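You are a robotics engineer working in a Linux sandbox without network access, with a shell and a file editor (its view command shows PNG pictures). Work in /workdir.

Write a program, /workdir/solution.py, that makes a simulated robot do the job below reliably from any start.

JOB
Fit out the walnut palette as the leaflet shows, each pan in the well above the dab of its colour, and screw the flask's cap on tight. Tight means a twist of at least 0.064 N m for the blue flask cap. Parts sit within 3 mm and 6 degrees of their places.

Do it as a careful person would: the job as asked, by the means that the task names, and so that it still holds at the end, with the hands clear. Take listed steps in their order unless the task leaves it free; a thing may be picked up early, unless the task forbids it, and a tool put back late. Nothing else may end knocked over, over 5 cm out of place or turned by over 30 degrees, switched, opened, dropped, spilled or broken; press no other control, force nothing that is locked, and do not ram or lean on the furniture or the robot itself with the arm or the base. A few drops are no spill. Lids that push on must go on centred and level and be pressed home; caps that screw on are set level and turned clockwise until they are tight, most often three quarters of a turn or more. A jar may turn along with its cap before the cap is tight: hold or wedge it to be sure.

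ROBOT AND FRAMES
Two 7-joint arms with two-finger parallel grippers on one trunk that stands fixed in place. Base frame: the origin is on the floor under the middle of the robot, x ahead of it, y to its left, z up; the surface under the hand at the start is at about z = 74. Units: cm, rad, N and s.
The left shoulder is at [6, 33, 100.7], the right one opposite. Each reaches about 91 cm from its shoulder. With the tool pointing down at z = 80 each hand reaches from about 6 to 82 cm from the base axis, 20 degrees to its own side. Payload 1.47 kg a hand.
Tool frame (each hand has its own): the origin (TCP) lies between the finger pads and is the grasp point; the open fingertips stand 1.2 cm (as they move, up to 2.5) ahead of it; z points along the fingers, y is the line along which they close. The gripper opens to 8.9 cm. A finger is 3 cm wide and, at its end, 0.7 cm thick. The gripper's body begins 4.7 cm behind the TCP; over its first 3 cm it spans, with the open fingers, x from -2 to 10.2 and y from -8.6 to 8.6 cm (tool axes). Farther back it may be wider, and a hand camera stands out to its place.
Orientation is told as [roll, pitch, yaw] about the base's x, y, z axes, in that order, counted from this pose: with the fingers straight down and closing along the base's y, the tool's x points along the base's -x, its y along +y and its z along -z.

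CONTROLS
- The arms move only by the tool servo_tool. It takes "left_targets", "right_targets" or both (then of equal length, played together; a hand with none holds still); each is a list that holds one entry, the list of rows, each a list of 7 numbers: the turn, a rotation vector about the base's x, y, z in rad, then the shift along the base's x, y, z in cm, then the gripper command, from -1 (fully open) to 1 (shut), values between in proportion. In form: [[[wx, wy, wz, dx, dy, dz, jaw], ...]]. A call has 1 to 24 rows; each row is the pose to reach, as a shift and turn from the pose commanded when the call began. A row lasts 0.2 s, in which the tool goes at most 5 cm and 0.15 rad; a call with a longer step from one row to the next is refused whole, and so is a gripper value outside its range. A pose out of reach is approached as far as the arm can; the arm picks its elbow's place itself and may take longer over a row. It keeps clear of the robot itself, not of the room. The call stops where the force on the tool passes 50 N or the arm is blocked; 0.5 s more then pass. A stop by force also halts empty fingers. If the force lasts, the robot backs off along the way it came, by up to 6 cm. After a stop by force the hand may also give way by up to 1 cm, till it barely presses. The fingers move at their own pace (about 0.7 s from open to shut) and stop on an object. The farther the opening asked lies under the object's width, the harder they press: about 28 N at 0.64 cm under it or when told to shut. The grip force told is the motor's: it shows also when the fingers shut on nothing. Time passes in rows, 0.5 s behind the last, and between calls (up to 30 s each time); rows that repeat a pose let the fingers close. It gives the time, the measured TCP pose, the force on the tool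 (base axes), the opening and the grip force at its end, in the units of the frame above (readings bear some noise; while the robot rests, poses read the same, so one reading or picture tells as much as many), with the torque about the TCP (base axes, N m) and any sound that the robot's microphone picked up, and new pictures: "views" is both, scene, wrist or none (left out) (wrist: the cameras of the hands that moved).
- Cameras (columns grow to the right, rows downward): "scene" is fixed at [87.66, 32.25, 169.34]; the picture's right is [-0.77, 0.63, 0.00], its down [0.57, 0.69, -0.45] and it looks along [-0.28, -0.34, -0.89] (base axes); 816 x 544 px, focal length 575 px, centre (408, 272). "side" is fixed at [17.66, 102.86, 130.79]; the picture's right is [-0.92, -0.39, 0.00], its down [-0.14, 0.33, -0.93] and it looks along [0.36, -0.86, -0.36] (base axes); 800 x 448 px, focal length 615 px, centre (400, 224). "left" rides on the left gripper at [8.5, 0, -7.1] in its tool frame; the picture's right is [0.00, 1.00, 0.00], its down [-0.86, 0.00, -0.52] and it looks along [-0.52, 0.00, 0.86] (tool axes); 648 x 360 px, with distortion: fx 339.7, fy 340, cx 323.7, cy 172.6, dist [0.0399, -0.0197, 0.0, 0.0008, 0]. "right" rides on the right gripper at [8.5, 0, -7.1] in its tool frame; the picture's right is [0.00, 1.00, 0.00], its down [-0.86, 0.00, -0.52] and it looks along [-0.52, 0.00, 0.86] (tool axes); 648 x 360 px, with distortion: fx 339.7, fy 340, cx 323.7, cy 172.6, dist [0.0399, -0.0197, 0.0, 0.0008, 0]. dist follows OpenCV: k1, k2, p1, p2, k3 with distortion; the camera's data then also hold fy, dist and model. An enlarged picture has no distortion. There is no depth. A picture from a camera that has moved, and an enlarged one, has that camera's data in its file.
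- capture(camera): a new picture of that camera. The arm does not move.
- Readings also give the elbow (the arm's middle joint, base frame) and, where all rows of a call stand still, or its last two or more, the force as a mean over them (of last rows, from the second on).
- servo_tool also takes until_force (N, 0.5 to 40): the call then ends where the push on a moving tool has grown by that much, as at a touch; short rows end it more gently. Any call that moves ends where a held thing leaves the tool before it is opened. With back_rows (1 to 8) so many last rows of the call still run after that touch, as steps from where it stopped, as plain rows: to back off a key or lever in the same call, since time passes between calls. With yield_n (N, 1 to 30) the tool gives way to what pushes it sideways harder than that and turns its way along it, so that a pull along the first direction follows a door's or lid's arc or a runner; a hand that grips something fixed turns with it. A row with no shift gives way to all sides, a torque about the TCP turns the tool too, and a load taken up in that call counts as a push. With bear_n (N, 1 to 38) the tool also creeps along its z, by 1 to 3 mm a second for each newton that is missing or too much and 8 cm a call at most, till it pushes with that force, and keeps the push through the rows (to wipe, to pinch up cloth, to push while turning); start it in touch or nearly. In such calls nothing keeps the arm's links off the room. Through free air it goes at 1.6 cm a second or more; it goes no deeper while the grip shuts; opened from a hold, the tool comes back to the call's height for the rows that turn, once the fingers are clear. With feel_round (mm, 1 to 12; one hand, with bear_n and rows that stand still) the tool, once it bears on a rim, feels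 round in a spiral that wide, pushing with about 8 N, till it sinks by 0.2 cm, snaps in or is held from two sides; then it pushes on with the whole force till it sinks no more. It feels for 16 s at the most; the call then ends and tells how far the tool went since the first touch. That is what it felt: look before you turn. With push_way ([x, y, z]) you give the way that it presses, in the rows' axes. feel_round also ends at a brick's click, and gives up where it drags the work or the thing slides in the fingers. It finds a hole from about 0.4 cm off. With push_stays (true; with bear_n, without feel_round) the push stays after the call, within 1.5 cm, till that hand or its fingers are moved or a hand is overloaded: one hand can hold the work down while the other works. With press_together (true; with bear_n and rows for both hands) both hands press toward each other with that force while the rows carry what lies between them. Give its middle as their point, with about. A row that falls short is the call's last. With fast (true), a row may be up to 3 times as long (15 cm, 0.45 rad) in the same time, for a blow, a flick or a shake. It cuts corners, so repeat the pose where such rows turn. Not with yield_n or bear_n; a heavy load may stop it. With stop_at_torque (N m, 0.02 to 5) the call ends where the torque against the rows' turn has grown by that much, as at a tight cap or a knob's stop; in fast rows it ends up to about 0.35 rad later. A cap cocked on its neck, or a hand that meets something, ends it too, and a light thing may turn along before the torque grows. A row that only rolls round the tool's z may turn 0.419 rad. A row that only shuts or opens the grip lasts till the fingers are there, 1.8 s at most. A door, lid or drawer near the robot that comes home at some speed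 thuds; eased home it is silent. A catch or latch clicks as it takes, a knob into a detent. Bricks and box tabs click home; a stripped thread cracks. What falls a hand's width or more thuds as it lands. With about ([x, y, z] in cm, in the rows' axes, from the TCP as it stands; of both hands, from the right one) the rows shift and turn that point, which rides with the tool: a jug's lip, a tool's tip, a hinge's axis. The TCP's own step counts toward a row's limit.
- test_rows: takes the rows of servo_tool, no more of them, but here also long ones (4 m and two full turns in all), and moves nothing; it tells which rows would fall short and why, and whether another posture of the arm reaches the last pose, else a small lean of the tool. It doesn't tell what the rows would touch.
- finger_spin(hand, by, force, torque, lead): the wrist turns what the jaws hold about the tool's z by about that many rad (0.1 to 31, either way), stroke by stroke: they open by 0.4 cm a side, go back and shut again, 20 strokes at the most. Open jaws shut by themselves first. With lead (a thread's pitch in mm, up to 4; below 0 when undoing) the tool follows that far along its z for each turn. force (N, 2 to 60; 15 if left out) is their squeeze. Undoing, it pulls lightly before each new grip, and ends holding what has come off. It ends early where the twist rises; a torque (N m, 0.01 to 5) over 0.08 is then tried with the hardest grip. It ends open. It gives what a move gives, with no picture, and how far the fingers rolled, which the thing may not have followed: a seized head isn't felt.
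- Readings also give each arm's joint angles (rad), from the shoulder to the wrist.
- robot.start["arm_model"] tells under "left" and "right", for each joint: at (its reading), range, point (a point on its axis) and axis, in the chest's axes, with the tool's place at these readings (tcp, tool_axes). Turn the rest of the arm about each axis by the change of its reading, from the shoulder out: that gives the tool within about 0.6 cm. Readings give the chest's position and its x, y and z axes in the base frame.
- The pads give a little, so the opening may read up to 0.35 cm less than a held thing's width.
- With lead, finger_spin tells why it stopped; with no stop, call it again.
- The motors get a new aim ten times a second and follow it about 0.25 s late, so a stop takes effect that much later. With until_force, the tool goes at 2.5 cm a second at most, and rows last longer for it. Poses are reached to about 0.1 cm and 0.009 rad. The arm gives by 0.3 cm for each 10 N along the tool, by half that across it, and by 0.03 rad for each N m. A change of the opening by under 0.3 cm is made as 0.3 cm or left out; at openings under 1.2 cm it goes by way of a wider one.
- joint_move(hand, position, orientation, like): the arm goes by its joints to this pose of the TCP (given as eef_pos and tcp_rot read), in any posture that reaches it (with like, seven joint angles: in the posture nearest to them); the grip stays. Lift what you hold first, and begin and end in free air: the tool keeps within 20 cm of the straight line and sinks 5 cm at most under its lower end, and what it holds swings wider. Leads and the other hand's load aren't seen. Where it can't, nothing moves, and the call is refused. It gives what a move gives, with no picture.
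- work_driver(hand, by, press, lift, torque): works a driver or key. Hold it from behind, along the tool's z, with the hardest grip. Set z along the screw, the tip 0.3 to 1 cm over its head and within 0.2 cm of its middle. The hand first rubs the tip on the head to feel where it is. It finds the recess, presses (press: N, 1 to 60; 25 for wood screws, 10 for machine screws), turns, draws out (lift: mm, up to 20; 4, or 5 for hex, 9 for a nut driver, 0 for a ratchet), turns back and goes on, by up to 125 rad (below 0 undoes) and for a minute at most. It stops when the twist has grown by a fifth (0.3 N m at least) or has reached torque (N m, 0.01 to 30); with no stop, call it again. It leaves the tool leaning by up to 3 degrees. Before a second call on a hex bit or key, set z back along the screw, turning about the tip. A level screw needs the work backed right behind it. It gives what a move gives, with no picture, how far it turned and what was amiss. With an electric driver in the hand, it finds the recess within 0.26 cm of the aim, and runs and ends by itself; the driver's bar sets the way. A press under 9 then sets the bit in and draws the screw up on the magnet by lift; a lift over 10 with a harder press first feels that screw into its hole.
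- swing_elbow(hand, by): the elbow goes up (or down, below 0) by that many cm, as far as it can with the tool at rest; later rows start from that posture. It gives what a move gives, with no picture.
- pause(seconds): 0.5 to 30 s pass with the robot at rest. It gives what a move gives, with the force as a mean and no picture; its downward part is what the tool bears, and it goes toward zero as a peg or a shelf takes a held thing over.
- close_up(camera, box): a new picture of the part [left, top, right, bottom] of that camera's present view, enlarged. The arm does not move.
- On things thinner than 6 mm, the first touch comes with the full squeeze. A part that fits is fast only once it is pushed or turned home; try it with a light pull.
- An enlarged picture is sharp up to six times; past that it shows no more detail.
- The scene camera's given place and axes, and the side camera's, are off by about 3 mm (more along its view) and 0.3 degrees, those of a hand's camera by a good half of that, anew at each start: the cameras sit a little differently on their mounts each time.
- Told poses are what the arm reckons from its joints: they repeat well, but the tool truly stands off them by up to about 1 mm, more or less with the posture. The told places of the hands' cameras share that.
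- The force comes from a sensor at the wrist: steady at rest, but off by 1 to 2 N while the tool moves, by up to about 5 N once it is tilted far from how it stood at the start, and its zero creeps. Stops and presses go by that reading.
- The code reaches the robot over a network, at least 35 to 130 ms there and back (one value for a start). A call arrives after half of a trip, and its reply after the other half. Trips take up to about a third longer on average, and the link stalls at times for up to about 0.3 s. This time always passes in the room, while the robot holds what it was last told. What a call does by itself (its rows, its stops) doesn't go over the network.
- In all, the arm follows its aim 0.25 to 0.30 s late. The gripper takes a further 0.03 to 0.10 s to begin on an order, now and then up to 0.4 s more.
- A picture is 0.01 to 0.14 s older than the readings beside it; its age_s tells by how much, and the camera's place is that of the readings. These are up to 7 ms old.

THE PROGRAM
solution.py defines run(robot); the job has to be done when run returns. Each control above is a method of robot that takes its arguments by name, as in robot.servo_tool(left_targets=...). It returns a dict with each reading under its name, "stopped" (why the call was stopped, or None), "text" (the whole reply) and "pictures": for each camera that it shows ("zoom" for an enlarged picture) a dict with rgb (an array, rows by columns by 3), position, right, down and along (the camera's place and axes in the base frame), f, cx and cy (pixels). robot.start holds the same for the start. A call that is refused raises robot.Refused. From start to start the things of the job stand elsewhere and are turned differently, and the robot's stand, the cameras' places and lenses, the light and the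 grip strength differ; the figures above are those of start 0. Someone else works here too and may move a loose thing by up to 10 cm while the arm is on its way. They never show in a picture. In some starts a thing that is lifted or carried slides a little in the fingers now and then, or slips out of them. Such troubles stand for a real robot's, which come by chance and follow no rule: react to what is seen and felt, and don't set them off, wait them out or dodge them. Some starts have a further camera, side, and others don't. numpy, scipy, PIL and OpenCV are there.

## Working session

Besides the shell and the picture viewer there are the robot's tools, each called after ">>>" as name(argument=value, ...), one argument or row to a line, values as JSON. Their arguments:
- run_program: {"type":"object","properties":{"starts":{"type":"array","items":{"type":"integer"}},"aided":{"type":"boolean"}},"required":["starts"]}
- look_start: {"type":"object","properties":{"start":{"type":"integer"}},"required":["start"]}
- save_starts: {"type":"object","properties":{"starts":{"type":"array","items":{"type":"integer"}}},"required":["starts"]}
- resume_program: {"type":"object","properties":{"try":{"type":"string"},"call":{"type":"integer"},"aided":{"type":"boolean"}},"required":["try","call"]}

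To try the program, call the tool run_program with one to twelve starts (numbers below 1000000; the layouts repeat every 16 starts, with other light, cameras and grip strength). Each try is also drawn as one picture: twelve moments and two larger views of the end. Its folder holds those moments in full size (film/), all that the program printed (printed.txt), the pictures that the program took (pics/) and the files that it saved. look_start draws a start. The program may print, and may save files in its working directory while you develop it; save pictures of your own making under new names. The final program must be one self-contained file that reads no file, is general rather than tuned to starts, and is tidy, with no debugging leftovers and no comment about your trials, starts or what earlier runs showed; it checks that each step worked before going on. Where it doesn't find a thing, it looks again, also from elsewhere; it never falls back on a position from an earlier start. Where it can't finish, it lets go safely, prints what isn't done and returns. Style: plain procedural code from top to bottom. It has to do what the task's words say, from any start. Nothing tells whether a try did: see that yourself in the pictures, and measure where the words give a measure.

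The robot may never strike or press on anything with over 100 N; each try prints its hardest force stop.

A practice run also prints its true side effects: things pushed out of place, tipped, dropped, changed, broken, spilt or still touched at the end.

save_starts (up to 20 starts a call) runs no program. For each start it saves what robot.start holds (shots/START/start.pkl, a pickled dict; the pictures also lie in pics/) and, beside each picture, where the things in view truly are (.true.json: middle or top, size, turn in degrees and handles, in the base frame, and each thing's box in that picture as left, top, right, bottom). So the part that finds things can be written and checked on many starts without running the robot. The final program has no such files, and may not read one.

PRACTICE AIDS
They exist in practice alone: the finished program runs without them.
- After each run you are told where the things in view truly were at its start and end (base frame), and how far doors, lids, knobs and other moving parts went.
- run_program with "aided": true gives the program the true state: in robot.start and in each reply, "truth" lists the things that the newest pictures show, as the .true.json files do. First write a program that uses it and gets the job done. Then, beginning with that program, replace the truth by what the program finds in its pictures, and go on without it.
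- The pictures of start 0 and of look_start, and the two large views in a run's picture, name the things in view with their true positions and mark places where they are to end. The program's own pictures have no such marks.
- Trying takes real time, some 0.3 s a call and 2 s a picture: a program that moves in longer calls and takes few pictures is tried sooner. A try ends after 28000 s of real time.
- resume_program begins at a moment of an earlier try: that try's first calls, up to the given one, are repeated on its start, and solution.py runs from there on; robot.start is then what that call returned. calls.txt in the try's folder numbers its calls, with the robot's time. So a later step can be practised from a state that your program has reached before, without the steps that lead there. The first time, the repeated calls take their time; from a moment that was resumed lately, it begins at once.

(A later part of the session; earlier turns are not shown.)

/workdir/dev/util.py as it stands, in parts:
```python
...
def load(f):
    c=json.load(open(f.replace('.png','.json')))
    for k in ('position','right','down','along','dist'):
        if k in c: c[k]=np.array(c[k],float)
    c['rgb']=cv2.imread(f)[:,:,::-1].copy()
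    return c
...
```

>>> run_program(
  starts=[1,4],
)

```text
start 1: the program ran to its end; ended at 817 s after 678 calls; force stops 0; side effects: none; picture: runs/010_start1/film.png
truly, at the start (base frame, cm): walnut palette middle [43.2, -17.2, 75.0], turned -179.0 degrees; yellow whole pan middle [37.0, 1.9, 74.6], turned 118.0 degrees; orange whole pan middle [49.0, 24.1, 74.6], turned 16.0 degrees; red whole pan middle [39.9, 8.7, 74.6], turned 4.0 degrees; pink whole pan middle [54.3, 3.0, 74.6], turned 57.0 degrees; purple whole pan middle [68.8, -13.3, 74.6], turned 8.0 degrees; green whole pan middle [48.9, 16.1, 74.6], turned -41.0 degrees; teal whole pan middle [59.8, -8.0, 74.6], turned -70.0 degrees; blue whole pan middle [72.1, 18.1, 74.6], turned 119.0 degrees; brown whole pan middle [49.9, 8.5, 74.6], turned 75.0 degrees; black whole pan middle [68.0, 11.2, 74.6], turned -148.0 degrees; china mixing dish middle [54.7, -46.0, 74.7], turned 168.0 degrees; blotting sponge middle [44.8, -35.9, 75.1], turned -129.0 degrees; steel water cup middle [75.7, -48.6, 75.6], turned 72.0 degrees; water flask middle [57.4, -32.0, 77.2], turned -4.0 degrees; travel brush middle [68.9, -35.2, 74.6], turned 120.0 degrees
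truly, at the end (base frame, cm): walnut palette middle [43.2, -17.2, 75.0], turned -179.0 degrees; yellow whole pan middle [53.4, -18.3, 76.2], turned 1.0 degrees; orange whole pan middle [50.9, -18.4, 76.2], turned 1.0 degrees; red whole pan middle [48.4, -18.5, 76.2], turned 0.0 degrees; pink whole pan middle [45.9, -18.4, 76.2], turned 1.0 degrees; purple whole pan middle [43.4, -18.5, 76.2], turned 1.0 degrees; green whole pan middle [53.3, -12.5, 76.2], turned 1.0 degrees; teal whole pan middle [50.8, -12.6, 76.2], turned 1.0 degrees; blue whole pan middle [48.3, -12.6, 76.2], turned 1.0 degrees; brown whole pan middle [45.8, -12.6, 76.2], turned 1.0 degrees; black whole pan middle [43.4, -12.7, 76.2], turned -179.0 degrees; china mixing dish middle [42.0, -20.1, 77.3], turned -177.0 degrees; blotting sponge middle [44.8, -35.9, 75.1], turned -129.0 degrees; steel water cup middle [75.7, -48.6, 75.6], turned 72.0 degrees; water flask middle [57.4, -32.0, 77.2], turned -4.0 degrees; travel brush middle [68.9, -35.2, 74.6], turned 120.0 degrees

start 4: the program ran to its end; ended at 794 s after 595 calls; force stops 0; side effects: none; picture: runs/010_start4/film.png
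truly, at the start (base frame, cm): walnut palette middle [60.4, -16.4, 75.0], turned -88.0 degrees; yellow whole pan middle [68.3, 20.2, 74.6], turned 18.0 degrees; orange whole pan middle [53.1, 1.7, 74.6], turned -11.0 degrees; red whole pan middle [72.0, 5.8, 74.6], turned -79.0 degrees; pink whole pan middle [44.8, -25.1, 74.6], turned -1.0 degrees; purple whole pan middle [59.8, 17.4, 74.6], turned -161.0 degrees; green whole pan middle [53.4, 22.5, 74.6], turned -18.0 degrees; teal whole pan middle [62.5, 8.8, 74.6], turned 126.0 degrees; blue whole pan middle [34.0, 7.7, 74.6], turned 147.0 degrees; brown whole pan middle [75.2, -15.1, 74.6], turned -57.0 degrees; black whole pan middle [38.3, 0.8, 74.6], turned 105.0 degrees; china mixing dish middle [42.2, -33.2, 74.7], turned 20.0 degrees; blotting sponge middle [73.8, -26.9, 75.1], turned -177.0 degrees; steel water cup middle [59.9, -54.5, 75.6], turned -180.0 degrees; water flask middle [49.7, -46.3, 77.2], turned -7.0 degrees; travel brush middle [64.4, -40.9, 74.6], turned 116.0 degrees
truly, at the end (base frame, cm): walnut palette middle [60.4, -16.4, 75.0], turned -89.0 degrees; yellow whole pan middle [61.5, -6.1, 76.2], turned -88.0 degrees; orange whole pan middle [61.6, -8.7, 76.2], turned -89.0 degrees; red whole pan middle [61.6, -11.2, 76.2], turned -89.0 degrees; pink whole pan middle [61.7, -13.7, 76.2], turned 91.0 degrees; purple whole pan middle [61.7, -16.2, 76.2], turned 91.0 degrees; green whole pan middle [55.7, -6.3, 76.2], turned -89.0 degrees; teal whole pan middle [55.8, -8.8, 76.2], turned 91.0 degrees; blue whole pan middle [55.8, -11.3, 76.2], turned 91.0 degrees; brown whole pan middle [55.9, -13.8, 76.2], turned 91.0 degrees; black whole pan middle [55.9, -16.3, 76.2], turned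 91.0 degrees; china mixing dish middle [58.4, -20.7, 76.3], turned 91.0 degrees; blotting sponge middle [65.8, -19.9, 76.7], turned -89.0 degrees; steel water cup middle [57.1, -26.2, 76.8], turned 179.0 degrees; water flask middle [64.3, -26.1, 77.8], turned 92.0 degrees; travel brush middle [66.2, -11.5, 76.2], turned -89.0 degrees
```

```bash
cd /workdir && cut -c1-260 runs/010_start4/printed.txt
```

```text
[32 54] palette [ 60.451 -16.369  74.009] -88.45709498235824 True [array([ 0.167,  0.178, -0.334]), array([-0.011, -0.003,  0.051])]
[32 54] {'purple': (np.float64(0.7), [59.8, 17.4]), 'pink': (np.float64(0.66), [44.8, -25.1]), 'red': (np.float64(0.7), [72.2, 5.4]), 'orange': (np.float64(0.72), [53.3, 1.4]), 'yellow': (np.float64(0.7), [68.5, 20.3]), 'black': (np.float64(0.65), [38.2, 0.6])
[32 54] PLAN purple right final cost 1.57 [59.759 17.431] [ 61.746 -16.134] lean 0.20
[36 90] hover purple right merit 0.77 moved [ 0.035 -0.013 -0.   ] [ 0.784  0.956 -0.014  1.014 -0.089  0.998  0.529]
[40 98] closed 0.00 [ 0.03  -0.042  0.024]
[41 99] no grip [ 0.04  -0.042  0.024]
[42 101] PLAN purple right final cost 1.56 [59.794 17.418] [ 61.746 -16.134] lean 0.20
[45 103] hover purple right merit 0.77 moved [0. 0. 0.] [ 0.78   0.958 -0.003  1.012 -0.099  0.991  0.485]
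[45 103] PLAN purple right final cost 0.61 [53.018 16.608] [ 61.746 -16.134] lean 0.00
[50 113] hover purple right merit 0.83 moved [-0.051 -0.002  0.001] [ 0.815  0.888 -0.005  1.087  0.003  1.157  0.627]
[54 120] closed 3.01 [0.023 0.064 0.053]
[55 121] carry z 81.5 gap 1.30
[58 126] over purple True [0.886 0.446] [0.016 0.038 0.013] [0.837 0.904 0.878] [-0.256 -0.002  3.116] [ 0.627  0.586 -0.389  1.737  0.283  0.871  1.656]
[61 128]   line [ 0.072 -0.014  0.317] [-0.001 -0.013  0.003] held [-0.191 -0.017  3.075] [0.932 0.912 0.871] [0.867 0.366] 73.99
[63 129]   line [ 0.032  0.009 -0.051] [-0.003  0.002  0.003] held [-0.191 -0.017  3.075] [0.932 0.912 0.871] [0.881 0.351] 74.02
[66 131]   line [ 0.002 -0.063 -0.122] [ 0.005 -0.009 -0.004] held [-0.177 -0.007  3.047] [0.927 0.915 0.882] [0.887 0.351] 74.02
[68 133]   line [-0.002 -0.031  0.041] [0.002 0.003 0.005] held [-0.177 -0.007  3.047] [0.927 0.915 0.882] [0.867 0.36 ] 74.03
[69 134] insert purple 0 0 foot -0.46
[70 134]    down [-0.028  0.013 -0.072]
[74 138] SEATED purple [ 0.017 -0.003 -0.025] [-0.    -0.018  0.003] [0.865 0.804]
[74 138] PLAN pink right final cost 1.11 [ 44.758 -25.118] [ 61.674 -13.61 ] lean 0.00
[79 146] hover pink right merit 0.75 moved [0.026 0.082 0.   ] [ 0.202 -0.024 -0.003  2.477  0.     0.689  0.23 ]
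[83 152] closed 3.01 [-0.034 -0.048  0.033]
[84 153] carry z 81.5 gap 1.30
[87 157] over pink True [0.94  0.466] [-0.048 -0.051  0.006] [0.957 0.941 0.907] [-0.423  0.001  2.976] [ 0.143  0.595  0.239  1.689 -0.173  0.881 -1.148]
[90 159]   line [-0.026 -0.032  0.39 ] [-0.006  0.002  0.001] held [-0.373 -0.015  2.947] [0.862 0.853 0.822] [0.941 0.425] 74.01
[92 160]   line [ 0.009  0.03  -0.037] [ 0.003 -0.002  0.001] held [-0.373 -0.015  2.947] [0.862 0.853 0.822] [0.936 0.411] 74.03
[93 162] insert pink 0 0 foot -0.38
[94 162]    down [ 0.007 -0.01   0.003]
[98 167] SEATED pink [-0.047 -0.036 -0.008] [ 0.001  0.001 -0.001] [0.957 0.804]
[98 167] PLAN red left final cost 2.29 [72.22   5.361] [ 61.566 -11.169] lean 0.20
[104 188] hover red left merit 0.79 moved [-0.202  0.229 -0.002] [0.321 0.941 0.026 1.025 0.175 1.087 2.011]
[108 196] closed 3.01 [-0.01   0.081 -0.076]
[109 197] carry z 81.7 gap 1.30
[112 200] over red True [0.929 0.534] [ 0.01  -0.22  -0.091] [0.959 0.95  0.924] [-0.052  0.012  3.353] [0.567 0.904 0.084 1.166 0.117 0.958 2.15 ]
[115 201]   line [ 0.045 -0.058  0.267] [ 0.001 -0.003  0.001] held [-0.004  0.004  3.288] [0.936 0.926 0.895] [0.916 0.451] 73.93
[117 203]   line [0.063 0.033 0.035] [0.004 0.005 0.001] held [-0.004  0.004  3.288] [0.936 0.926 0.895] [0.918 0.436] 73.93
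[120 204]   line [-0.049 -0.031  0.005] [-0.007 -0.     0.001] held [-0.004 -0.008  3.292] [0.937 0.302 0.75 ] [0.917 0.436] 73.92
[122 206]   line [ 0.055 -0.034 -0.013] [ 0.001 -0.005  0.001] held [-0.004 -0.008  3.292] [0.937 0.302 0.75 ] [0.917 0.435] 73.94
[124 207]   line [-0.061  0.033  0.002] [0.005 0.004 0.001] held [-0.004 -0.008  3.292] [0.937 0.302 0.75 ] [0.918 0.438] 73.93
[126 208]   line [ 0.03  -0.052  0.021] [-0.007 -0.001  0.001] held [-0.004 -0.008  3.292] [0.937 0.302 0.75 ] [0.922 0.433] 73.95
[127 210] insert red 0 0 foot -0.11
[128 210]    down [-0.005  0.056  0.31 ]
[132 212]   line [-0.048 -0.091  0.303] [ 0.002 -0.004 -0.01 ] held [-0.001  0.017  3.282] [0.934 0.925 0.895] [0.913 0.429] 73.92
[134 213]   line [-0.024  0.006  0.069] [-0.005  0.004  0.004] held [-0.001  0.017  3.282] [0.934 0.925 0.895] [0.92  0.439] 73.92
[135 216] insert red 0 0 foot -0.38
[136 216]    down [-0.064 -0.056  0.008]
[140 220] SEATED red [ 0.006 -0.023 -0.029] [-0.    -0.058  0.004] [0.922 0.804]
[140 220] PLAN orange right final cost 1.01 [53.047  1.753] [61.506 -8.892] lean 0.00
[146 235] hover orange right merit 0.78 moved [ 0.039  0.06  -0.   ] [ 0.604  0.508  0.045  1.731 -0.03   0.899  0.85 ]
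[150 242] closed 3.01 [-0.003 -0.026  0.003]
[151 243] carry z 81.3 gap 1.30
[154 248] over orange True [0.903 0.373] [0.06  0.304 0.107] [0.881 0.915 0.898] [ 0.172 -0.     3.119] [ 0.635  0.649 -0.269  1.607  0.197  0.916  1.841]
[157 249]   line [-0.222  0.038  0.418] [-0.001  0.012 -0.002] held [ 0.319 -0.007  2.937] [0.909 0.899 0.895] [0.901 0.357] 74.02
[159 250]   line [ 0.047 -0.002 -0.007] [-0.005  0.005 -0.002] held [ 0.319 -0.007  2.937] [0.909 0.899 0.895] [0.901 0.347] 74.02
[162 252]   line [-0.04  -0.    -0.038] [ 0.004  0.005 -0.003] held [ 0.322 -0.008  2.916] [0.929 0.919 0.898] [0.894 0.346] 74.06
[164 253]   line [ 0.003 -0.022  0.023] [-0.002 -0.003 -0.002] held [ 0.322 -0.008  2.916] [0.929 0.919 0.898] [0.901 0.345] 74.04
[165 256] insert orange 0 0 foot -0.39
[166 256]    down [-0.01  -0.028  0.03 ]
[170 260] SEATED orange [ 0.032 -0.034 -0.016] [-0.001 -0.011  0.003] [0.86  0.804]
[170 260] PLAN yellow left final cost 1.06 [68.476 20.317] [61.457 -6.098] lean 0.00
[176 273] hover yellow left merit 0.72 moved [-0.303 -0.32  -0.001] [ 0.183  0.684  0.028  1.442 -0.023  1.018  0.548]
[180 281] closed 3.01 [-0.022  0.017 -0.027]
[181 282] carry z 81.5 gap 1.30
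[184 287] over yellow True [0.914 0.341] [-0.225 -0.088 -0.152] [0.927 0.918 0.891] [0.52  0.007 2.969] [ 0.375  0.929  0.391  1.152 -0.346  1.126 -0.771]
[187 289]   line [-0.029 -0.018  0.248] [-0.002 -0.015  0.002] held [0.554 0.015 2.975] [0.926 0.916 0.891] [0.905 0.302] 73.87
[189 290]   line [-0.016  0.008  0.   ] [ 0.003  0.003 -0.004] held [0.554 0.015 2.975] [0.926 0.916 0.891] [0.899 0.295] 73.88
[190 292] insert yellow 0 0 foot -0.05
[191 292]    down [-0.036  0.044  0.35 ]
[195 294]   line [ 0.05  -0.067  0.283] [-0.009 -0.006 -0.004] held [0.567 0.013 2.985] [0.923 0.913 0.884] [0.903 0.304] 73.91
[197 296]   line [-0.019 -0.038 -0.013] [ 0.002 -0.002  0.004] held [0.567 0.013 2.985] [0.923 0.913 0.884] [0.897 0.296] 73.89
[200 297]   line [-0.036 -0.025 -0.001] [ 0.003 -0.006  0.004] held [0.541 0.005 2.999] [0.944 0.934 0.913] [0.898 0.295] 73.90
[202 298]   line [-0.029  0.045 -0.038] [-0.001  0.006 -0.004] held [0.541 0.005 2.999] [0.944 0.934 0.913] [0.889 0.296] 73.90
[204 300]   line [ 0.081 -0.004 -0.012] [-0.001  0.006 -0.005] held [0.541 0.005 2.999] [0.944 0.934 0.913] [0.902 0.296] 73.90
[206 301]   line [-0.056  0.014  0.025] [ 0.004 -0.006  0.005] held [0.541 0.005 2.999] [0.944 0.934 0.913] [0.899 0.297] 73.88
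[207 303] insert yellow 0 0 foot -0.38
[208 303]    down [-0.028  0.01   0.008]
[212 307] SEATED yellow [-0.009 -0.003 -0.036] [-0.001 -0.    -0.005] [0.846 0.814]
[212 307] PLAN black right final cost 0.46 [38.219  0.862] [ 55.722 -16.307] lean 0.00
[218 320] hover black right merit 0.75 moved [ 0.115  0.052 -0.   ] [ 0.656  0.175  0.154  2.225 -0.035  0.742  2.124]
[222 326] closed 3.01 [0.027 0.026 0.053]
[223 327] carry z 81.4 gap 1.30
[226 330] over black True [0.895 0.365] [0.22  0.07  0.095] [0.9   0.889 0.877] [-0.087 -0.005  3.102] [ 0.363  0.387 -0.04   2.002  0.024  0.754  1.855]
[229 332]   line [-0.061  0.044  0.304] [0.002 0.01  0.003] held [-0.037 -0.001  3.051] [0.878 0.865 0.839] [0.859 0.296] 74.02
[231 333]   line [ 0.039 -0.003  0.026] [-0.002  0.002  0.003] held [-0.037 -0.001  3.051] [0.878 0.865 0.839] [0.874 0.288] 74.02
[234 334]   line [-0.076 -0.047  0.016] [-0.007  0.001 -0.007] held [-0.036 -0.01   3.061] [0.901 0.882 0.855] [0.871 0.287] 74.00
[236 336]   line [0.039 0.011 0.011] [0.006 0.005 0.002] held [-0.036 -0.01   3.061] [0.901 0.882 0.855] [0.88  0.286] 74.02
[238 337]   line [-0.03   0.041  0.035] [ 0.001 -0.003  0.002] held [-0.036 -0.01   3.061] [0.901 0.882 0.855] [0.863 0.291] 74.02
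[239 339] insert black 0 0 foot -0.45
[240 339]    down [ 0.028 -0.013 -0.055]
[244 343] SEATED black [-0.032  0.002 -0.038] [-0.002  0.026  0.003] [0.875 0.814]
[244 343] PLAN brown right final cost 2.27 [ 75.221 -15.377] [ 55.874 -13.762] lean 0.20
[249 357] hover brown right merit 0.78 moved [ 0.025  0.333 -0.002] [ 0.344  0.998 -0.079  0.913 -0.138  1.175  1.346]
[253 364] closed 3.01 [ 0.025 -0.044 -0.006]
[254 365] carry z 82.7 gap 1.30
[258 372] over brown True [0.935 0.399] [-0.046 -0.048 -0.033] [0.925 0.911 0.89 ] [-0.859 -0.001  3.176] [-0.332  0.459  0.686  2.016 -0.145  0.714 -1.197]
[261 374]   line [ 0.003 -0.006  0.24 ] [0.    0.008 0.004] held [-0.807 -0.007  3.106] [0.91  0.911 0.893] [0.936 0.277] 74.02
[262 377] insert brown 0 0 foot -0.44
[263 377]    down [ 0.034  0.026 -0.04 ]
[267 381] SEATED brown [ 0.02   0.037 -0.001] [-0.002 -0.006 -0.001] [0.955 0.814]
[267 381] PLAN blue right final cost 0.97 [34.115  7.819] [ 55.764 -11.305] lean 0.00
[272 388] hover blue right merit 0.80 moved [ 0.005 -0.087  0.   ] [ 0.906  0.255  0.07   2.115 -0.017  0.771 -1.588]
[276 395] closed 3.01 [-0.034 -0.01  -0.007]
[277 396] carry z 81.5 gap 1.30
[280 399] over blue True [0.925 0.405] [ 0.023 -0.038 -0.013] [0.966 0.958 0.933] [-0.5   -0.004  2.99 ] [ 0.646  0.454 -0.25   1.916  0.155  0.792 -1.285]
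[283 400]   line [ 0.03  -0.002  0.317] [-0.001 -0.014 -0.001] held [-0.483 -0.021  3.005] [0.943 0.937 0.906] [0.915 0.318] 74.00
[285 402]   line [-0.     0.009 -0.017] [-0.004 -0.002 -0.   ] held [-0.483 -0.021  3.005] [0.943 0.937 0.906] [0.917 0.306] 74.01
[286 404] insert blue 0 0 foot -0.48
[287 404]    down [ 0.003 -0.03  -0.07 ]
[291 408] SEATED blue [-0.031 -0.025 -0.012] [-0.002  0.005 -0.001] [0.956 0.804]
[291 408] PLAN teal left final cost 0.97 [62.451  8.861] [55.694 -8.793] lean 0.00
[297 417] hover teal left merit 0.79 moved [-0.191 -0.104 -0.003] [ 0.367  0.6    0.042  1.583 -0.028  0.955 -0.524]
[301 424] closed 3.01 [0.001 0.007 0.073]
[302 425] carry z 81.5 gap 1.30
[305 428] over teal True [0.756 0.247] [-0.239  0.279 -0.125] [0.922 0.918 0.897] [0.334 0.012 3.184] [ 0.569  0.773  0.175  1.375 -0.147  1.002 -0.768]
[308 430]   line [ 0.32  -0.017  0.423] [ 0.001  0.003 -0.008] held [0.436 0.011 3.075] [0.904 0.894 0.856] [0.931 0.194] 73.89
[310 431]   line [-0.045  0.03   0.016] [0.001 0.003 0.002] held [0.436 0.011 3.075] [0.904 0.894 0.856] [0.919 0.179] 73.90
[313 432]   line [ 0.049 -0.009 -0.041] [-0.004  0.006  0.002] held [0.404 0.004 3.127] [0.927 0.917 0.878] [0.926 0.178] 73.89
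[315 434]   line [-0.002 -0.059 -0.054] [0.004 0.001 0.002] held [0.404 0.004 3.127] [0.927 0.917 0.878] [0.926 0.176] 73.90
[317 435]   line [-0.039  0.077 -0.034] [0.004 0.002 0.001] held [0.404 0.004 3.127] [0.927 0.917 0.878] [0.931 0.174] 73.90
[319 436]   line [ 0.03  -0.076 -0.04 ] [-0.    -0.006  0.001] held [0.404 0.004 3.127] [0.927 0.917 0.878] [0.915 0.179] 73.91
[320 438] insert teal 0 0 foot -0.11
[321 438]    down [ 0.019 -0.08   0.32 ]
[325 440]   line [-0.016  0.11   0.231] [-0.006  0.013 -0.008] held [0.391 0.005 3.153] [0.919 0.909 0.868] [0.92  0.199] 73.88
[327 442]   line [-0.036 -0.049  0.049] [ 0.    -0.001  0.002] held [0.391 0.005 3.153] [0.919 0.909 0.868] [0.923 0.183] 73.87
[330 443]   line [0.018 0.068 0.011] [0.    0.001 0.002] held [ 0.401 -0.01   3.135] [0.917 0.907 0.87 ] [0.92  0.179] 73.89
[332 444]   line [ 0.056 -0.086 -0.001] [-0.     0.001  0.002] held [ 0.401 -0.01   3.135] [0.917 0.907 0.87 ] [0.923 0.179] 73.90
[334 445]   line [ 0.006  0.078 -0.01 ] [-0.     0.001  0.003] held [ 0.401 -0.01   3.135] [0.917 0.907 0.87 ] [0.933 0.175] 73.91
[336 447]   line [-0.029 -0.027 -0.02 ] [-0.001  0.002 -0.007] held [ 0.401 -0.01   3.135] [0.917 0.907 0.87 ] [0.925 0.185] 73.92
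[337 448] insert teal 0 0 foot -0.18
[338 448]    down [-0.005 -0.031  0.275]
[342 450]   line [0.003 0.129 0.229] [ 0.007 -0.002  0.002] held [ 0.401 -0.009  3.127] [0.905 0.895 0.864] [0.911 0.186] 73.89
[344 452]   line [-0.073  0.013  0.042] [-0.005 -0.006 -0.005] held [ 0.401 -0.009  3.127] [0.905 0.895 0.864] [0.926 0.188] 73.91
[347 453]   line [ 0.022 -0.025  0.044] [-0.001  0.003  0.002] held [ 0.407 -0.009  3.138] [0.914 0.904 0.874] [0.927 0.179] 73.91
[348 455] insert teal 1 0 foot -0.45
[349 455]    down [-0.022 -0.044 -0.022]
[353 459] SEATED teal [ 0.031 -0.038 -0.03 ] [-0.002 -0.014  0.005] [0.833 0.814]
[353 459] PLAN green left final cost 0.99 [53.389 22.229] [55.469 -6.298] lean 0.00
[358 467] hover green left merit 0.80 moved [-0.193  0.129 -0.001] [ 0.264  0.215 -0.047  2.168  0.023  0.763 -0.122]
[362 473] closed 3.01 [0.012 0.003 0.013]
[363 474] carry z 81.4 gap 1.30
[366 479] over green True [0.941 0.207] [-0.028 -0.007 -0.026] [0.893 0.886 0.892] [0.361 0.013 3.125] [ 0.445  0.723  0.291  1.487 -0.234  0.965 -0.745]
[369 480]   line [-0.033 -0.042  0.39 ] [ 0.002  0.013 -0.005] held [0.417 0.016 3.068] [0.91  0.9   0.885] [0.955 0.149] 73.91
[371 482]   line [ 0.021 -0.035 -0.069] [-0.001  0.003  0.004] held [0.417 0.016 3.068] [0.91  0.9   0.885] [0.935 0.159] 73.92
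[374 484]   line [ 0.002  0.003 -0.003] [ 0.001  0.004 -0.002] held [0.42  0.003 3.069] [0.936 0.926 0.896] [0.926 0.15 ] 73.92
[375 487] insert green 0 0 foot -0.42
[376 487]    down [-0.007  0.032 -0.014]
[380 491] SEATED green [ 0.032 -0.007 -0.029] [-0.    -0.014  0.001] [0.816 0.814]
[380 491] PLAN dish right final cost 0.86 [ 42.21  -33.148] [ 58.196 -20.758] lean 0.00
[386 503] hover dish right merit 0.87 moved [0.064 0.063 0.   ] [-0.024 -0.143  0.021  2.604  0.002  0.679  1.222]
[390 510] closed 4.00 [0.046 0.016 0.001]
[391 511] carry z 81.4 gap 1.30
[394 516] over dish True [0.967 0.222] [0.191 0.078 0.081] [0.893 0.883 0.855] [-0.004 -0.017  2.91 ] [ 0.047  0.428  0.197  1.951 -0.112  0.778  0.286]
[397 518]   line [-0.095  0.117  0.274] [0.004 0.002 0.003] held [-0.006 -0.008  2.915] [0.878 0.868 0.839] [0.972 0.195] 74.02
[399 519]   line [0.027 0.014 0.001] [-0.008 -0.001  0.004] held [-0.006 -0.008  2.915] [0.878 0.868 0.839] [0.97  0.204] 74.03
[402 520]   line [ 0.018  0.035 -0.056] [0.004 0.003 0.005] held [-0.012 -0.005  2.922] [0.875 0.865 0.835] [0.969 0.204] 74.06
[404 522]   line [-0.035 -0.051 -0.066] [ 0.004  0.003 -0.004] held [-0.012 -0.005  2.922] [0.875 0.865 0.835] [0.968 0.205] 74.03
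[406 523]   line [ 0.058  0.023 -0.036] [-0.    -0.005 -0.004] held [-0.012 -0.005  2.922] [0.875 0.865 0.835] [0.966 0.206] 74.04
[408 524]   line [ 0.008 -0.089 -0.036] [-0.008 -0.001  0.005] held [-0.012 -0.005  2.922] [0.875 0.865 0.835] [0.965 0.204] 74.04
[409 526] insert dish 0 0 foot -0.10
[410 526]    down [-0.041 -0.044  0.396]
[414 528]   line [ 0.096 -0.073  0.28 ] [ 0.004  0.003 -0.004] held [-0.021 -0.021  2.934] [0.873 0.863 0.833] [0.972 0.211] 74.03
[416 530]   line [ 0.023  0.02  -0.012] [ 0.001 -0.004  0.005] held [-0.021 -0.021  2.934] [0.873 0.863 0.833] [0.965 0.206] 74.05
[419 531]   line [-0.058 -0.044  0.002] [-0.003  0.007 -0.004] held [-0.013 -0.013  2.929] [0.879 0.869 0.839] [0.97  0.206] 74.05
[421 532]   line [ 0.019 -0.029 -0.025] [ 0.001 -0.004  0.005] held [-0.013 -0.013  2.929] [0.879 0.869 0.839] [0.961 0.206] 74.05
[422 534] insert dish 0 0 foot -0.42
[423 534]    down [ 0.032 -0.035  0.069]
[427 539] SEATED dish [ 0.006 -0.011  0.078] [0.005 0.003 0.004] [0.903 0.917]
[427 539] PLAN sponge right final cost 0.50 [ 73.841 -26.832] [ 65.788 -20.448] lean 0.00
[432 544] hover sponge right merit 0.84 moved [-0.062 -0.002  0.004] [ 0.093  0.878  0.     1.098 -0.003  1.164  0.042]
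[436 550] closed 2.03 [ 0.011 -0.026 -0.072]
[437 552] carry z 81.9 gap 1.30
[440 558] over sponge True [0.939 0.204] [ 0.023 -0.096  0.016] [0.463 0.785 0.753] [-0.931 -0.008  4.683] [-0.044  0.656  0.314  1.588 -0.237  0.934 -1.244]
[443 559]   line [-0.108 -0.042  0.167] [0.    0.002 0.006] held [-1.023 -0.013  4.819] [0.771 0.624 0.734] [0.947 0.196] 74.05
[445 560]   line [ 0.017  0.011 -0.044] [0.001 0.002 0.005] held [-1.023 -0.013  4.819] [0.771 0.624 0.734] [0.938 0.198] 74.04
[446 563] insert sponge 0 0 foot -0.92
[447 563]    down [ 0.052 -0.012 -0.092]
[451 567] SEATED sponge [ 0.623  0.006 -0.017] [-0.001  0.016 -0.01 ] [0.97 0.75]
[451 567] PLAN brush right final cost 0.28 [ 64.439 -40.784] [ 66.248 -11.029] lean 0.00
[456 575] hover brush right merit 0.68 moved [-0.017 -0.003  0.001] [-0.141  0.565 -0.016  1.646  0.012  0.934  0.949]
[460 581] closed 1.12 [-0.014  0.003  0.011]
[461 582] carry z 82.2 gap 1.30
[464 589] over brush True [0.772 0.246] [ 0.025 -0.365  0.019] [0.804 0.762 0.723] [-1.492  0.024  2.719] [ 0.002  0.826  0.532  1.368 -0.435  1.061 -0.993]
[467 590]   line [0.051 0.038 0.125] [ 0.     0.004 -0.004] held [-1.516  0.026  2.793] [0.788 0.765 0.765] [0.723 0.165] 74.04
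[469 592]   line [-0.022 -0.05   0.044] [-0.004 -0.004  0.005] held [-1.516  0.026  2.793] [0.788 0.765 0.765] [0.73  0.165] 74.06
[472 593]   line [0.048 0.043 0.018] [ 0.     0.004 -0.005] held [-1.536  0.032  2.818] [0.767 0.743 0.726] [0.708 0.163] 74.04
[474 594]   line [0.01  0.033 0.039] [ 0.005 -0.008  0.003] held [-1.536  0.032  2.818] [0.767 0.743 0.726] [0.73  0.167] 74.05
[476 596]   line [-0.045  0.02  -0.007] [0.    0.004 0.004] held [-1.536  0.032  2.818] [0.767 0.743 0.726] [0.721 0.165] 74.04
[478 597]   line [ 0.09  -0.038 -0.007] [ 0.     0.004 -0.005] held [-1.536  0.032  2.818] [0.767 0.743 0.726] [0.722 0.169] 74.04
[479 599] insert brush 0 0 foot -0.36
[480 599]    down [ 0.085 -0.007  0.039]
[484 603] SEATED brush [ 0.102 -0.045  0.017] [ 0.001 -0.014 -0.016] [0.839 0.888]
[484 603] PLAN cup right final cost 0.60 [ 59.988 -54.623] [ 57.189 -26.298] lean 0.00
[489 611] hover cup right merit 0.72 moved [0.016 0.197 0.003] [-0.367  0.492 -0.016  1.723  0.01   0.929  1.157]
[493 618] closed 3.81 [-0.035  0.036 -0.028]
[494 619] carry z 82.5 gap 1.30
[497 622] over cup True [0.911 0.232] [ 0.002  0.129 -0.032] [0.777 0.77  0.792] [-0.102 -0.003  3.986] [ 0.063  0.339  0.07   2.039 -0.035  0.764  1.7  ]
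[500 624]   line [-0.013 -0.015  0.251] [-0.003  0.001  0.003] held [-0.036 -0.002  3.957] [0.826 0.816 0.796] [0.824 0.216] 74.02
[501 627] insert cup 0 0 foot -0.49
[502 627]    down [ 0.008 -0.057  0.311]
[506 629]   line [ 0.094 -0.089  0.277] [-0.003  0.001  0.003] held [-0.044 -0.002  3.955] [0.81  0.8   0.778] [0.855 0.212] 74.00
[508 631]   line [-0.095  0.071 -0.013] [ 0.004 -0.002  0.004] held [-0.044 -0.002  3.955] [0.81  0.8   0.778] [0.833 0.212] 74.00
[511 632]   line [ 0.1   -0.046  0.003] [ 0.003 -0.003 -0.005] held [-0.038  0.006  3.949] [0.823 0.821 0.803] [0.85  0.206] 74.02
[513 634]   line [-0.015 -0.008 -0.006] [-0.005  0.001 -0.005] held [-0.038  0.006  3.949] [0.823 0.821 0.803] [0.853 0.21 ] 74.01
[514 636] insert cup 0 0 foot -0.76
[515 636]    down [0.018 0.018 0.066]
[519 640] SEATED cup [-0.016  0.03   0.014] [0.021 0.001 0.002] [0.29  0.824]
[519 640] PLAN flask right final cost 0.42 [ 49.717 -46.235] [ 64.39 -25.41] lean 0.00
[524 645] hover flask right merit 0.69 moved [ 0.068  0.073 -0.003] [-0.143  0.113 -0.15   2.243  0.019  0.794  1.388]
[528 652] closed 2.40 [ 0.035  0.032 -0.022]
[529 653] carry z 85.3 gap 1.30
[532 658] over flask True [0.96  0.292] [-0.044 -0.628 -0.054] [0.845 0.834 0.816] [ 0.097 -0.009  4.711] [-0.021  0.517  0.18   1.681 -0.108  0.951  0.173]
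[535 660]   line [0.074 0.079 0.249] [ 0.004 -0.001  0.001] held [ 0.093 -0.023  4.717] [0.821 0.811 0.787] [0.933 0.214] 73.99
[537 662]   line [-0.006  0.004 -0.051] [ 0.004 -0.     0.001] held [ 0.093 -0.023  4.717] [0.821 0.811 0.787] [0.932 0.212] 74.01
[538 665] insert flask 0 0 foot -1.36
[539 665]    down [0.013 0.057 0.067]
[543 669] SEATED flask [-0.023  0.033  0.082] [ 0.002 -0.     0.006] [0.902 0.86 ]
[543 669] PLAN cap right relay cost 1.19 [ 77.127 -41.645] [ 62. -36.] lean 0.20
[548 676] hover cap right merit 0.84 moved [-0.043 -0.021  0.001] [-0.042  0.878 -0.066  1.155 -0.103  0.955  0.768]
[552 682] closed 2.48 [-0.028 -0.005  0.023]
[553 683] carry z 79.0 gap 1.30
[562 693] PLAN cap right final cost 1.35 [ 62.132 -35.943] [ 64.326 -26.04 ] lean 0.00
[567 699] hover cap right merit 0.88 moved [-0.046 -0.023 -0.002] [-0.059  0.45   0.009  1.827  0.     0.862 -0.005]
[571 704] closed 2.48 [ 0.024 -0.044  0.061]
[572 705] carry z 86.3 gap 1.30
[575 709] over cap True [0.948 0.282] [-0.008  0.006  0.013] [0.908 0.902 0.853] [-0.185  0.002  2.963] [ 0.068  0.497  0.058  1.677 -0.033  0.97   0.106]
[576 709] neck [9.789 3.696 7.023]
[579 711]   line [0.013 0.166 0.281] [-0.    -0.002 -0.007] held [-0.174  0.004  2.957] [0.89  0.88  0.851] [0.945 0.25 ] 73.99
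[581 713]   line [ 0.036 -0.049  0.058] [ 0.    -0.003  0.002] held [-0.174  0.004  2.957] [0.89  0.88  0.851] [0.942 0.244] 74.00
[584 714]   line [-0.053  0.012  0.025] [ 0.    -0.004  0.002] held [-0.175  0.012  2.973] [0.885 0.875 0.85 ] [0.944 0.247] 73.98
[586 716]   line [ 0.028 -0.008  0.008] [0.004 0.004 0.001] held [-0.175  0.012  2.973] [0.885 0.875 0.85 ] [0.937 0.247] 74.00
[587 718] cap down 6.31291199055493
[588 759] spin t: 758.6
left_eef_pos: [33.0, 43.0, 104.95]
left_tcp_rot: [-0.002, -0.003, 1.199]
left_contact_force: [0.9, 0.6, 0.1]
left_mean force: [0.85, 0.46, 0.0]
left_moment: [-0.1, 0.14, 0.0]
left_width: 8.83
left_finger_force: 0.1
left_joint angles: [-0.304, -0.663, -0.037, 2.382, -0.024, 1.419, -2.272]
left_elbow: [-7.3, 29.01, 127.0]
right_eef_pos: [64.46, -26.15, 83.42]
right_tcp_rot: [0.002, 0.003, 0.586]
right_contact_force: [-0.1, -0.1, -0.1]
right_mean force: [-0.15, -0.08, -0.12]
right_moment: [0.01, -0.03, 0.0]
right_width: 3.81
right_finger_force: 0.1
right_joint angles: [0.468, 0.583, -0.422, 1.686, 0.284, 0.937, 2.492]
right_elbow: [24.88, -25.8, 122.49]
chest position: [-0.0, -0.0, 100 5.841200159052574
[589 783] spin t: 783.3
left_eef_pos: [33.0, 43.0, 104.95]
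left_tcp_rot: [-0.002, -0.003, 1.199]
left_contact_force: [0.8, 0.4, -0.3]
left_mean force: [0.77, 0.37, -0.25]
left_moment: [-0.05, 0.12, 0.01]
left_width: 8.83
left_finger_force: 0.1
left_joint angles: [-0.304, -0.663, -0.037, 2.382, -0.024, 1.419, -2.271]
left_elbow: [-7.3, 29.01, 127.0]
right_eef_pos: [64.4, -26.04, 83.33]
right_tcp_rot: [0.009, 0.007, 1.091]
right_contact_force: [-0.3, 0.0, -0.4]
right_mean force: [-0.37, 0.12, -0.41]
right_moment: [-0.01, -0.06, 0.0]
right_width: 3.81
right_finger_force: 0.1
right_joint angles: [0.398, 0.574, -0.335, 1.681, 0.222, 0.937, 2.03]
right_elbow: [25.2, -26.81, 122.6]
chest position: [-0.0, -0.0, 10 5.750848225437043
[593 787] SEATED cap [ 0.015 -0.095 -0.007] [ 0.004  0.005 -0.003] [0.949 0.259]
                                                                                                                                                                                                                                                                    
```

View /workdir/runs/010_start4/film.png

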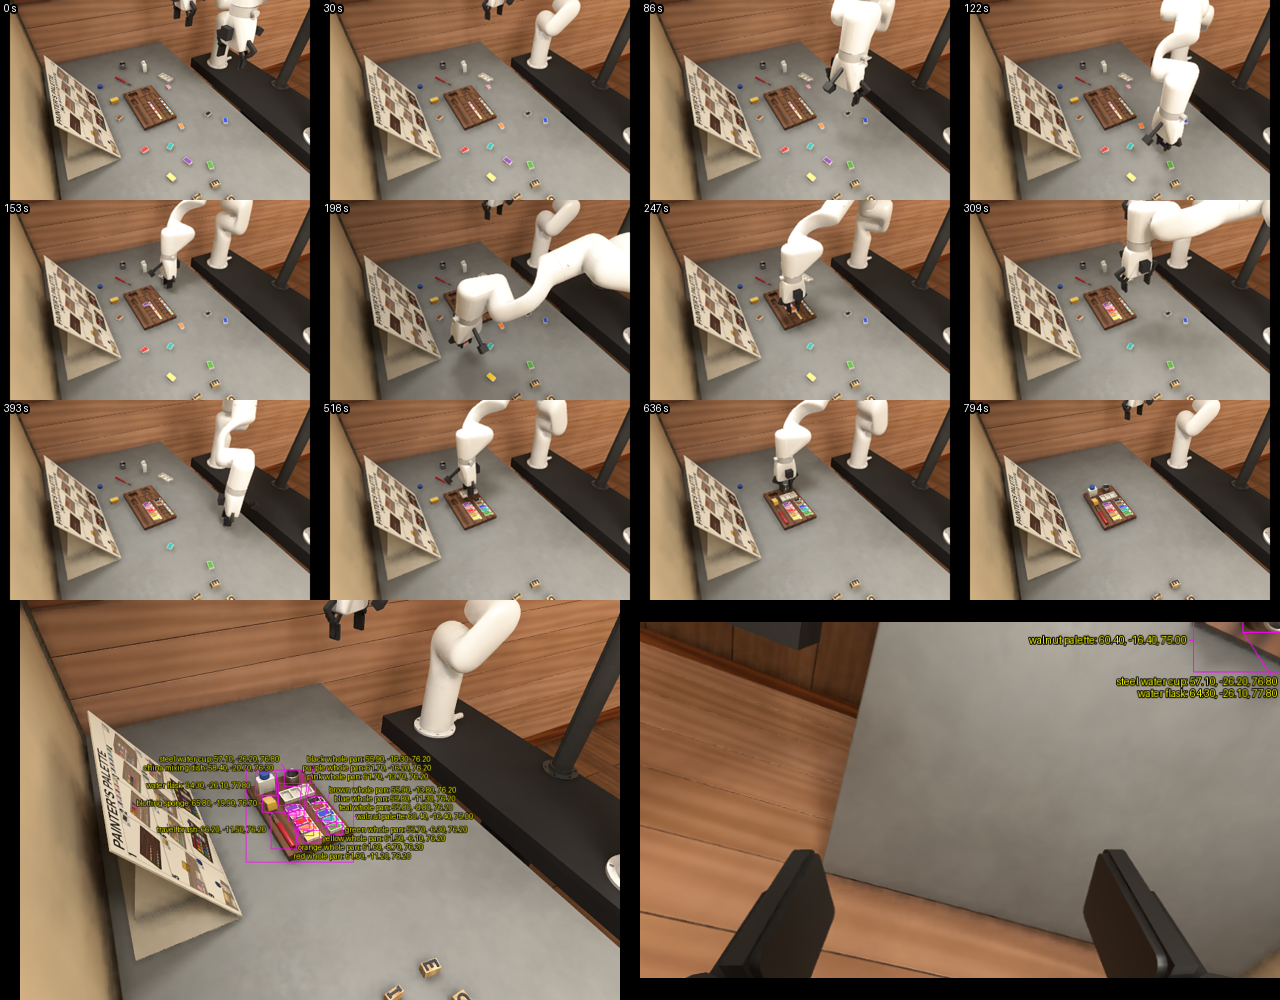

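```bash
cd /workdir && python3 - <<'E'
import pickle
L=pickle.load(open('runs/010_start4/log.pkl','rb'))
for i in (587,588,589):
    print(i,L[i][0],{k:v for k,v in L[i][2].items() if not k.startswith(('left','chest')) and k not in('text','pictures')})
    print(L[i][2]['text'][-400:])
E
ls runs/010_start4; grep -v "  line\|  down" runs/010_start1/printed.txt | cut -c1-200 | grep -v "hover\|carry\|closed\|over " 
```

```text
587 servo_tool {'stopped': "stopped in row 6 (right hand): the force on the tool changed by as much as was asked; the commanded pose now lies on the row's line, as far along as the tool got", 't': 717.6, 'right_eef_pos': [64.49, -26.03, 83.89], 'right_tcp_rot': [-0.004, -0.007, -3.111], 'right_contact_force': [-0.2, 0.2, 0.0], 'right_moment': [-0.04, -0.05, 0.01], 'right_width': 2.48, 'right_finger_force': 27.9, 'right_joint angles': [0.068, 0.539, 0.059, 1.681, -0.031, 0.929, 0.106], 'right_elbow': [25.5, -31.39, 123.21], "right joints allow a turn about the tool's z of": [3.491, -3.665], 'stopped in row 6 (right hand)': "the force on the tool changed by as much as was asked; the commanded pose now lies on the row's line, as far along as the tool got"}
 0.059, 1.681, -0.031, 0.929, 0.106]
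right_elbow: [25.5, -31.39, 123.21]
right joints allow a turn about the tool's z of: [3.491, -3.665]
chest position: [-0.0, -0.0, 100.72]
chest axes: [[1.0, 0.0, 0.0], [0.0, 1.0, 0.0], [0.0, 0.0, 1.0]]
stopped in row 6 (right hand): the force on the tool changed by as much as was asked; the commanded pose now lies on the row's line, as far along as the tool got
588 finger_spin {'stopped': None, 't': 758.6, 'right_eef_pos': [64.46, -26.15, 83.42], 'right_tcp_rot': [0.002, 0.003, 0.586], 'right_contact_force': [-0.1, -0.1, -0.1], 'right_mean force': [-0.15, -0.08, -0.12], 'right_moment': [0.01, -0.03, 0.0], 'right_width': 3.81, 'right_finger_force': 0.1, 'right_joint angles': [0.468, 0.583, -0.422, 1.686, 0.284, 0.937, 2.492], 'right_elbow': [24.88, -25.8, 122.49], 'fingers rolled': 12.008, 'strokes': 5}
86]
right_contact_force: [-0.1, -0.1, -0.1]
right_mean force: [-0.15, -0.08, -0.12]
right_moment: [0.01, -0.03, 0.0]
right_width: 3.81
right_finger_force: 0.1
right_joint angles: [0.468, 0.583, -0.422, 1.686, 0.284, 0.937, 2.492]
right_elbow: [24.88, -25.8, 122.49]
chest position: [-0.0, -0.0, 100.72]
chest axes: [[1.0, 0.0, 0.0], [0.0, 1.0, 0.0], [0.0, 0.0, 1.0]]
fingers rolled: 12.008
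strokes: 5
589 finger_spin {'stopped': 'the twist at the wrist rose to the torque asked for', 't': 783.3, 'right_eef_pos': [64.4, -26.04, 83.33], 'right_tcp_rot': [0.009, 0.007, 1.091], 'right_contact_force': [-0.3, 0.0, -0.4], 'right_mean force': [-0.37, 0.12, -0.41], 'right_moment': [-0.01, -0.06, 0.0], 'right_width': 3.81, 'right_finger_force': 0.1, 'right_joint angles': [0.398, 0.574, -0.335, 1.681, 0.222, 0.937, 2.03], 'right_elbow': [25.2, -26.81, 122.6], 'fingers rolled': 2.775, 'strokes': 3}
ce: [-0.37, 0.12, -0.41]
right_moment: [-0.01, -0.06, 0.0]
right_width: 3.81
right_finger_force: 0.1
right_joint angles: [0.398, 0.574, -0.335, 1.681, 0.222, 0.937, 2.03]
right_elbow: [25.2, -26.81, 122.6]
chest position: [-0.0, -0.0, 100.72]
chest axes: [[1.0, 0.0, 0.0], [0.0, 1.0, 0.0], [0.0, 0.0, 1.0]]
fingers rolled: 2.775
strokes: 3
stopped: the twist at the wrist rose to the torque asked for
calls.txt
film
film.png
log.pkl
pics
printed.txt
solution.py
[32 52] palette [ 43.036 -17.508  74.164] -179.34528613235858 True [array([ 0.089, -0.167,  0.033]), array([ 0.021, -0.056, -0.036])]
[32 52] {'purple': (np.float64(0.7), [69.1, -13.3]), 'pink': (np.float64(0.72), [54.1, 2.9]), 'red': (np.float64(0.7), [39.5, 8.7]), 'orange': (np.float64(0.73), [48.8, 23.9]), 'yellow': (np.float64(0
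[32 52] PLAN purple right final cost 0.84 [ 69.119 -13.333] [ 43.248 -18.801] lean 0.00
[57 109] insert purple 0 0 foot -0.39
[62 113] SEATED purple [-0.061  0.006 -0.001] [0.001 0.02  0.002] [0.873 0.804]
[62 113] PLAN pink left final cost 0.98 [54.112  2.924] [ 45.972 -18.564] lean 0.00
[82 142] insert pink 0 0 foot -0.10
[90 147] insert pink 0 0 foot -0.12
[98 152] insert pink 1 0 foot -0.09
[111 160] insert pink -1 0 foot -0.42
[116 163] SEATED pink [-0.048  0.008 -0.006] [-0.001  0.005  0.004] [0.888 0.814]
[116 163] PLAN red left final cost 0.96 [39.685  8.851] [ 48.394 -18.363] lean 0.00
[144 191] insert red 0 0 foot -0.40
[149 194] SEATED red [-0.069 -0.03   0.001] [-0.002  0.019 -0.008] [0.923 0.804]
[149 194] PLAN orange left final cost 1.17 [48.82 23.89] [ 50.895 -18.333] lean 0.00
[177 224] insert orange 0 0 foot -0.38
[182 228] SEATED orange [-0.004 -0.039  0.   ] [ 0.005 -0.014 -0.001] [0.904 0.824]
[182 228] PLAN yellow right final cost 1.03 [36.911  1.865] [ 53.37  -18.301] lean 0.00
[207 257] insert yellow 0 0 foot -0.10
[224 267] insert yellow 0 0 foot -0.38
[229 270] SEATED yellow [-0.055 -0.003 -0.003] [ 0.     0.016 -0.001] [0.865 0.804]
[229 270] PLAN black left final cost 0.48 [50.946 29.361] [ 43.357 -12.866] lean 0.00
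[235 283] PLAN black left final cost 0.45 [67.92 11.14] [ 43.357 -12.866] lean 0.00
[261 312] insert black 0 0 foot -0.40
[266 315] SEATED black [-0.019 -0.026  0.006] [ 0.     0.015 -0.001] [0.9   0.804]
[266 315] PLAN brown left final cost 1.00 [50.058  8.517] [ 45.837 -12.621] lean 0.00
[288 340] insert brown 0 0 foot -0.10
[305 349] insert brown 0 0 foot -0.13
[322 358] insert brown 1 0 foot -0.14
[339 368] insert brown -1 0 foot -0.15
[347 373] insert brown 0 1 foot -0.15
[360 380] insert brown 0 -1 foot -0.10
[377 389] insert brown 2 0 foot -0.07
[385 394] insert brown -2 0 foot -0.38
[390 398] SEATED brown [-0.079  0.014 -0.007] [-0.001  0.015  0.004] [0.896 0.804]
[390 398] PLAN blue left final cost 1.11 [71.978 17.86 ] [ 48.357 -12.593] lean 0.00
[402 417] stop left stopped in row 17 (left hand): the held thing left the tool; the commanded pose is now the measured one [ 50.54 -10.14  81.41] [ 48.754 -12.592  81.506] [ 0.457  0.717  0.407  1.52
[404 420] FAILED blue
[408 427] PLAN blue right relay cost 0.72 [52.302 -6.39 ] [50. -3.] lean 0.00
[427 458] PLAN blue right final cost 0.98 [50.07 -3.16] [ 48.357 -12.593] lean 0.00
[453 484] insert blue 0 0 foot -0.37
[458 487] SEATED blue [-0.077  0.005  0.01 ] [-0.001  0.025 -0.003] [0.874 0.804]
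[458 487] PLAN teal right final cost 1.01 [59.901 -8.142] [ 50.897 -12.718] lean 0.00
[477 509] insert teal 0 0 foot -0.41
[482 513] SEATED teal [0.057 0.026 0.01 ] [-0.001 -0.022  0.003] [0.888 0.804]
[482 513] PLAN green left final cost 1.01 [48.727 15.978] [ 53.346 -12.678] lean 0.00
[511 545] insert green 0 0 foot -0.07
[528 555] insert green 0 0 foot -0.10
[543 563] insert green 1 0 foot -0.07
[558 572] insert green -1 0 foot -0.42
[563 575] SEATED green [ 0.053 -0.01   0.011] [-0.001 -0.021  0.   ] [0.904 0.804]
[563 575] PLAN dish right final cost 0.84 [ 54.884 -46.11 ] [ 38.804 -15.077] lean 0.00
[575 600] stop right stopped in row 2 (right hand): the held thing left the tool; the commanded pose is now the measured one [ 54.63 -46.34  81.48] [ 54.6   -46.32   81.492] [-0.271  0.326  0.005  2.0
[577 602] FAILED dish
[581 608] PLAN dish right final cost 0.84 [ 54.803 -46.138] [ 38.804 -15.077] lean 0.00
[592 626] stop right stopped in row 10 (right hand): the held thing left the tool; the commanded pose is now the measured one [ 38.82 -15.26  81.44] [ 38.8   -15.075  81.492] [ 0.298 -0.04   0.201  2.
[594 629] FAILED dish
Not done: dish
                                                                                                                                                                                                        
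```

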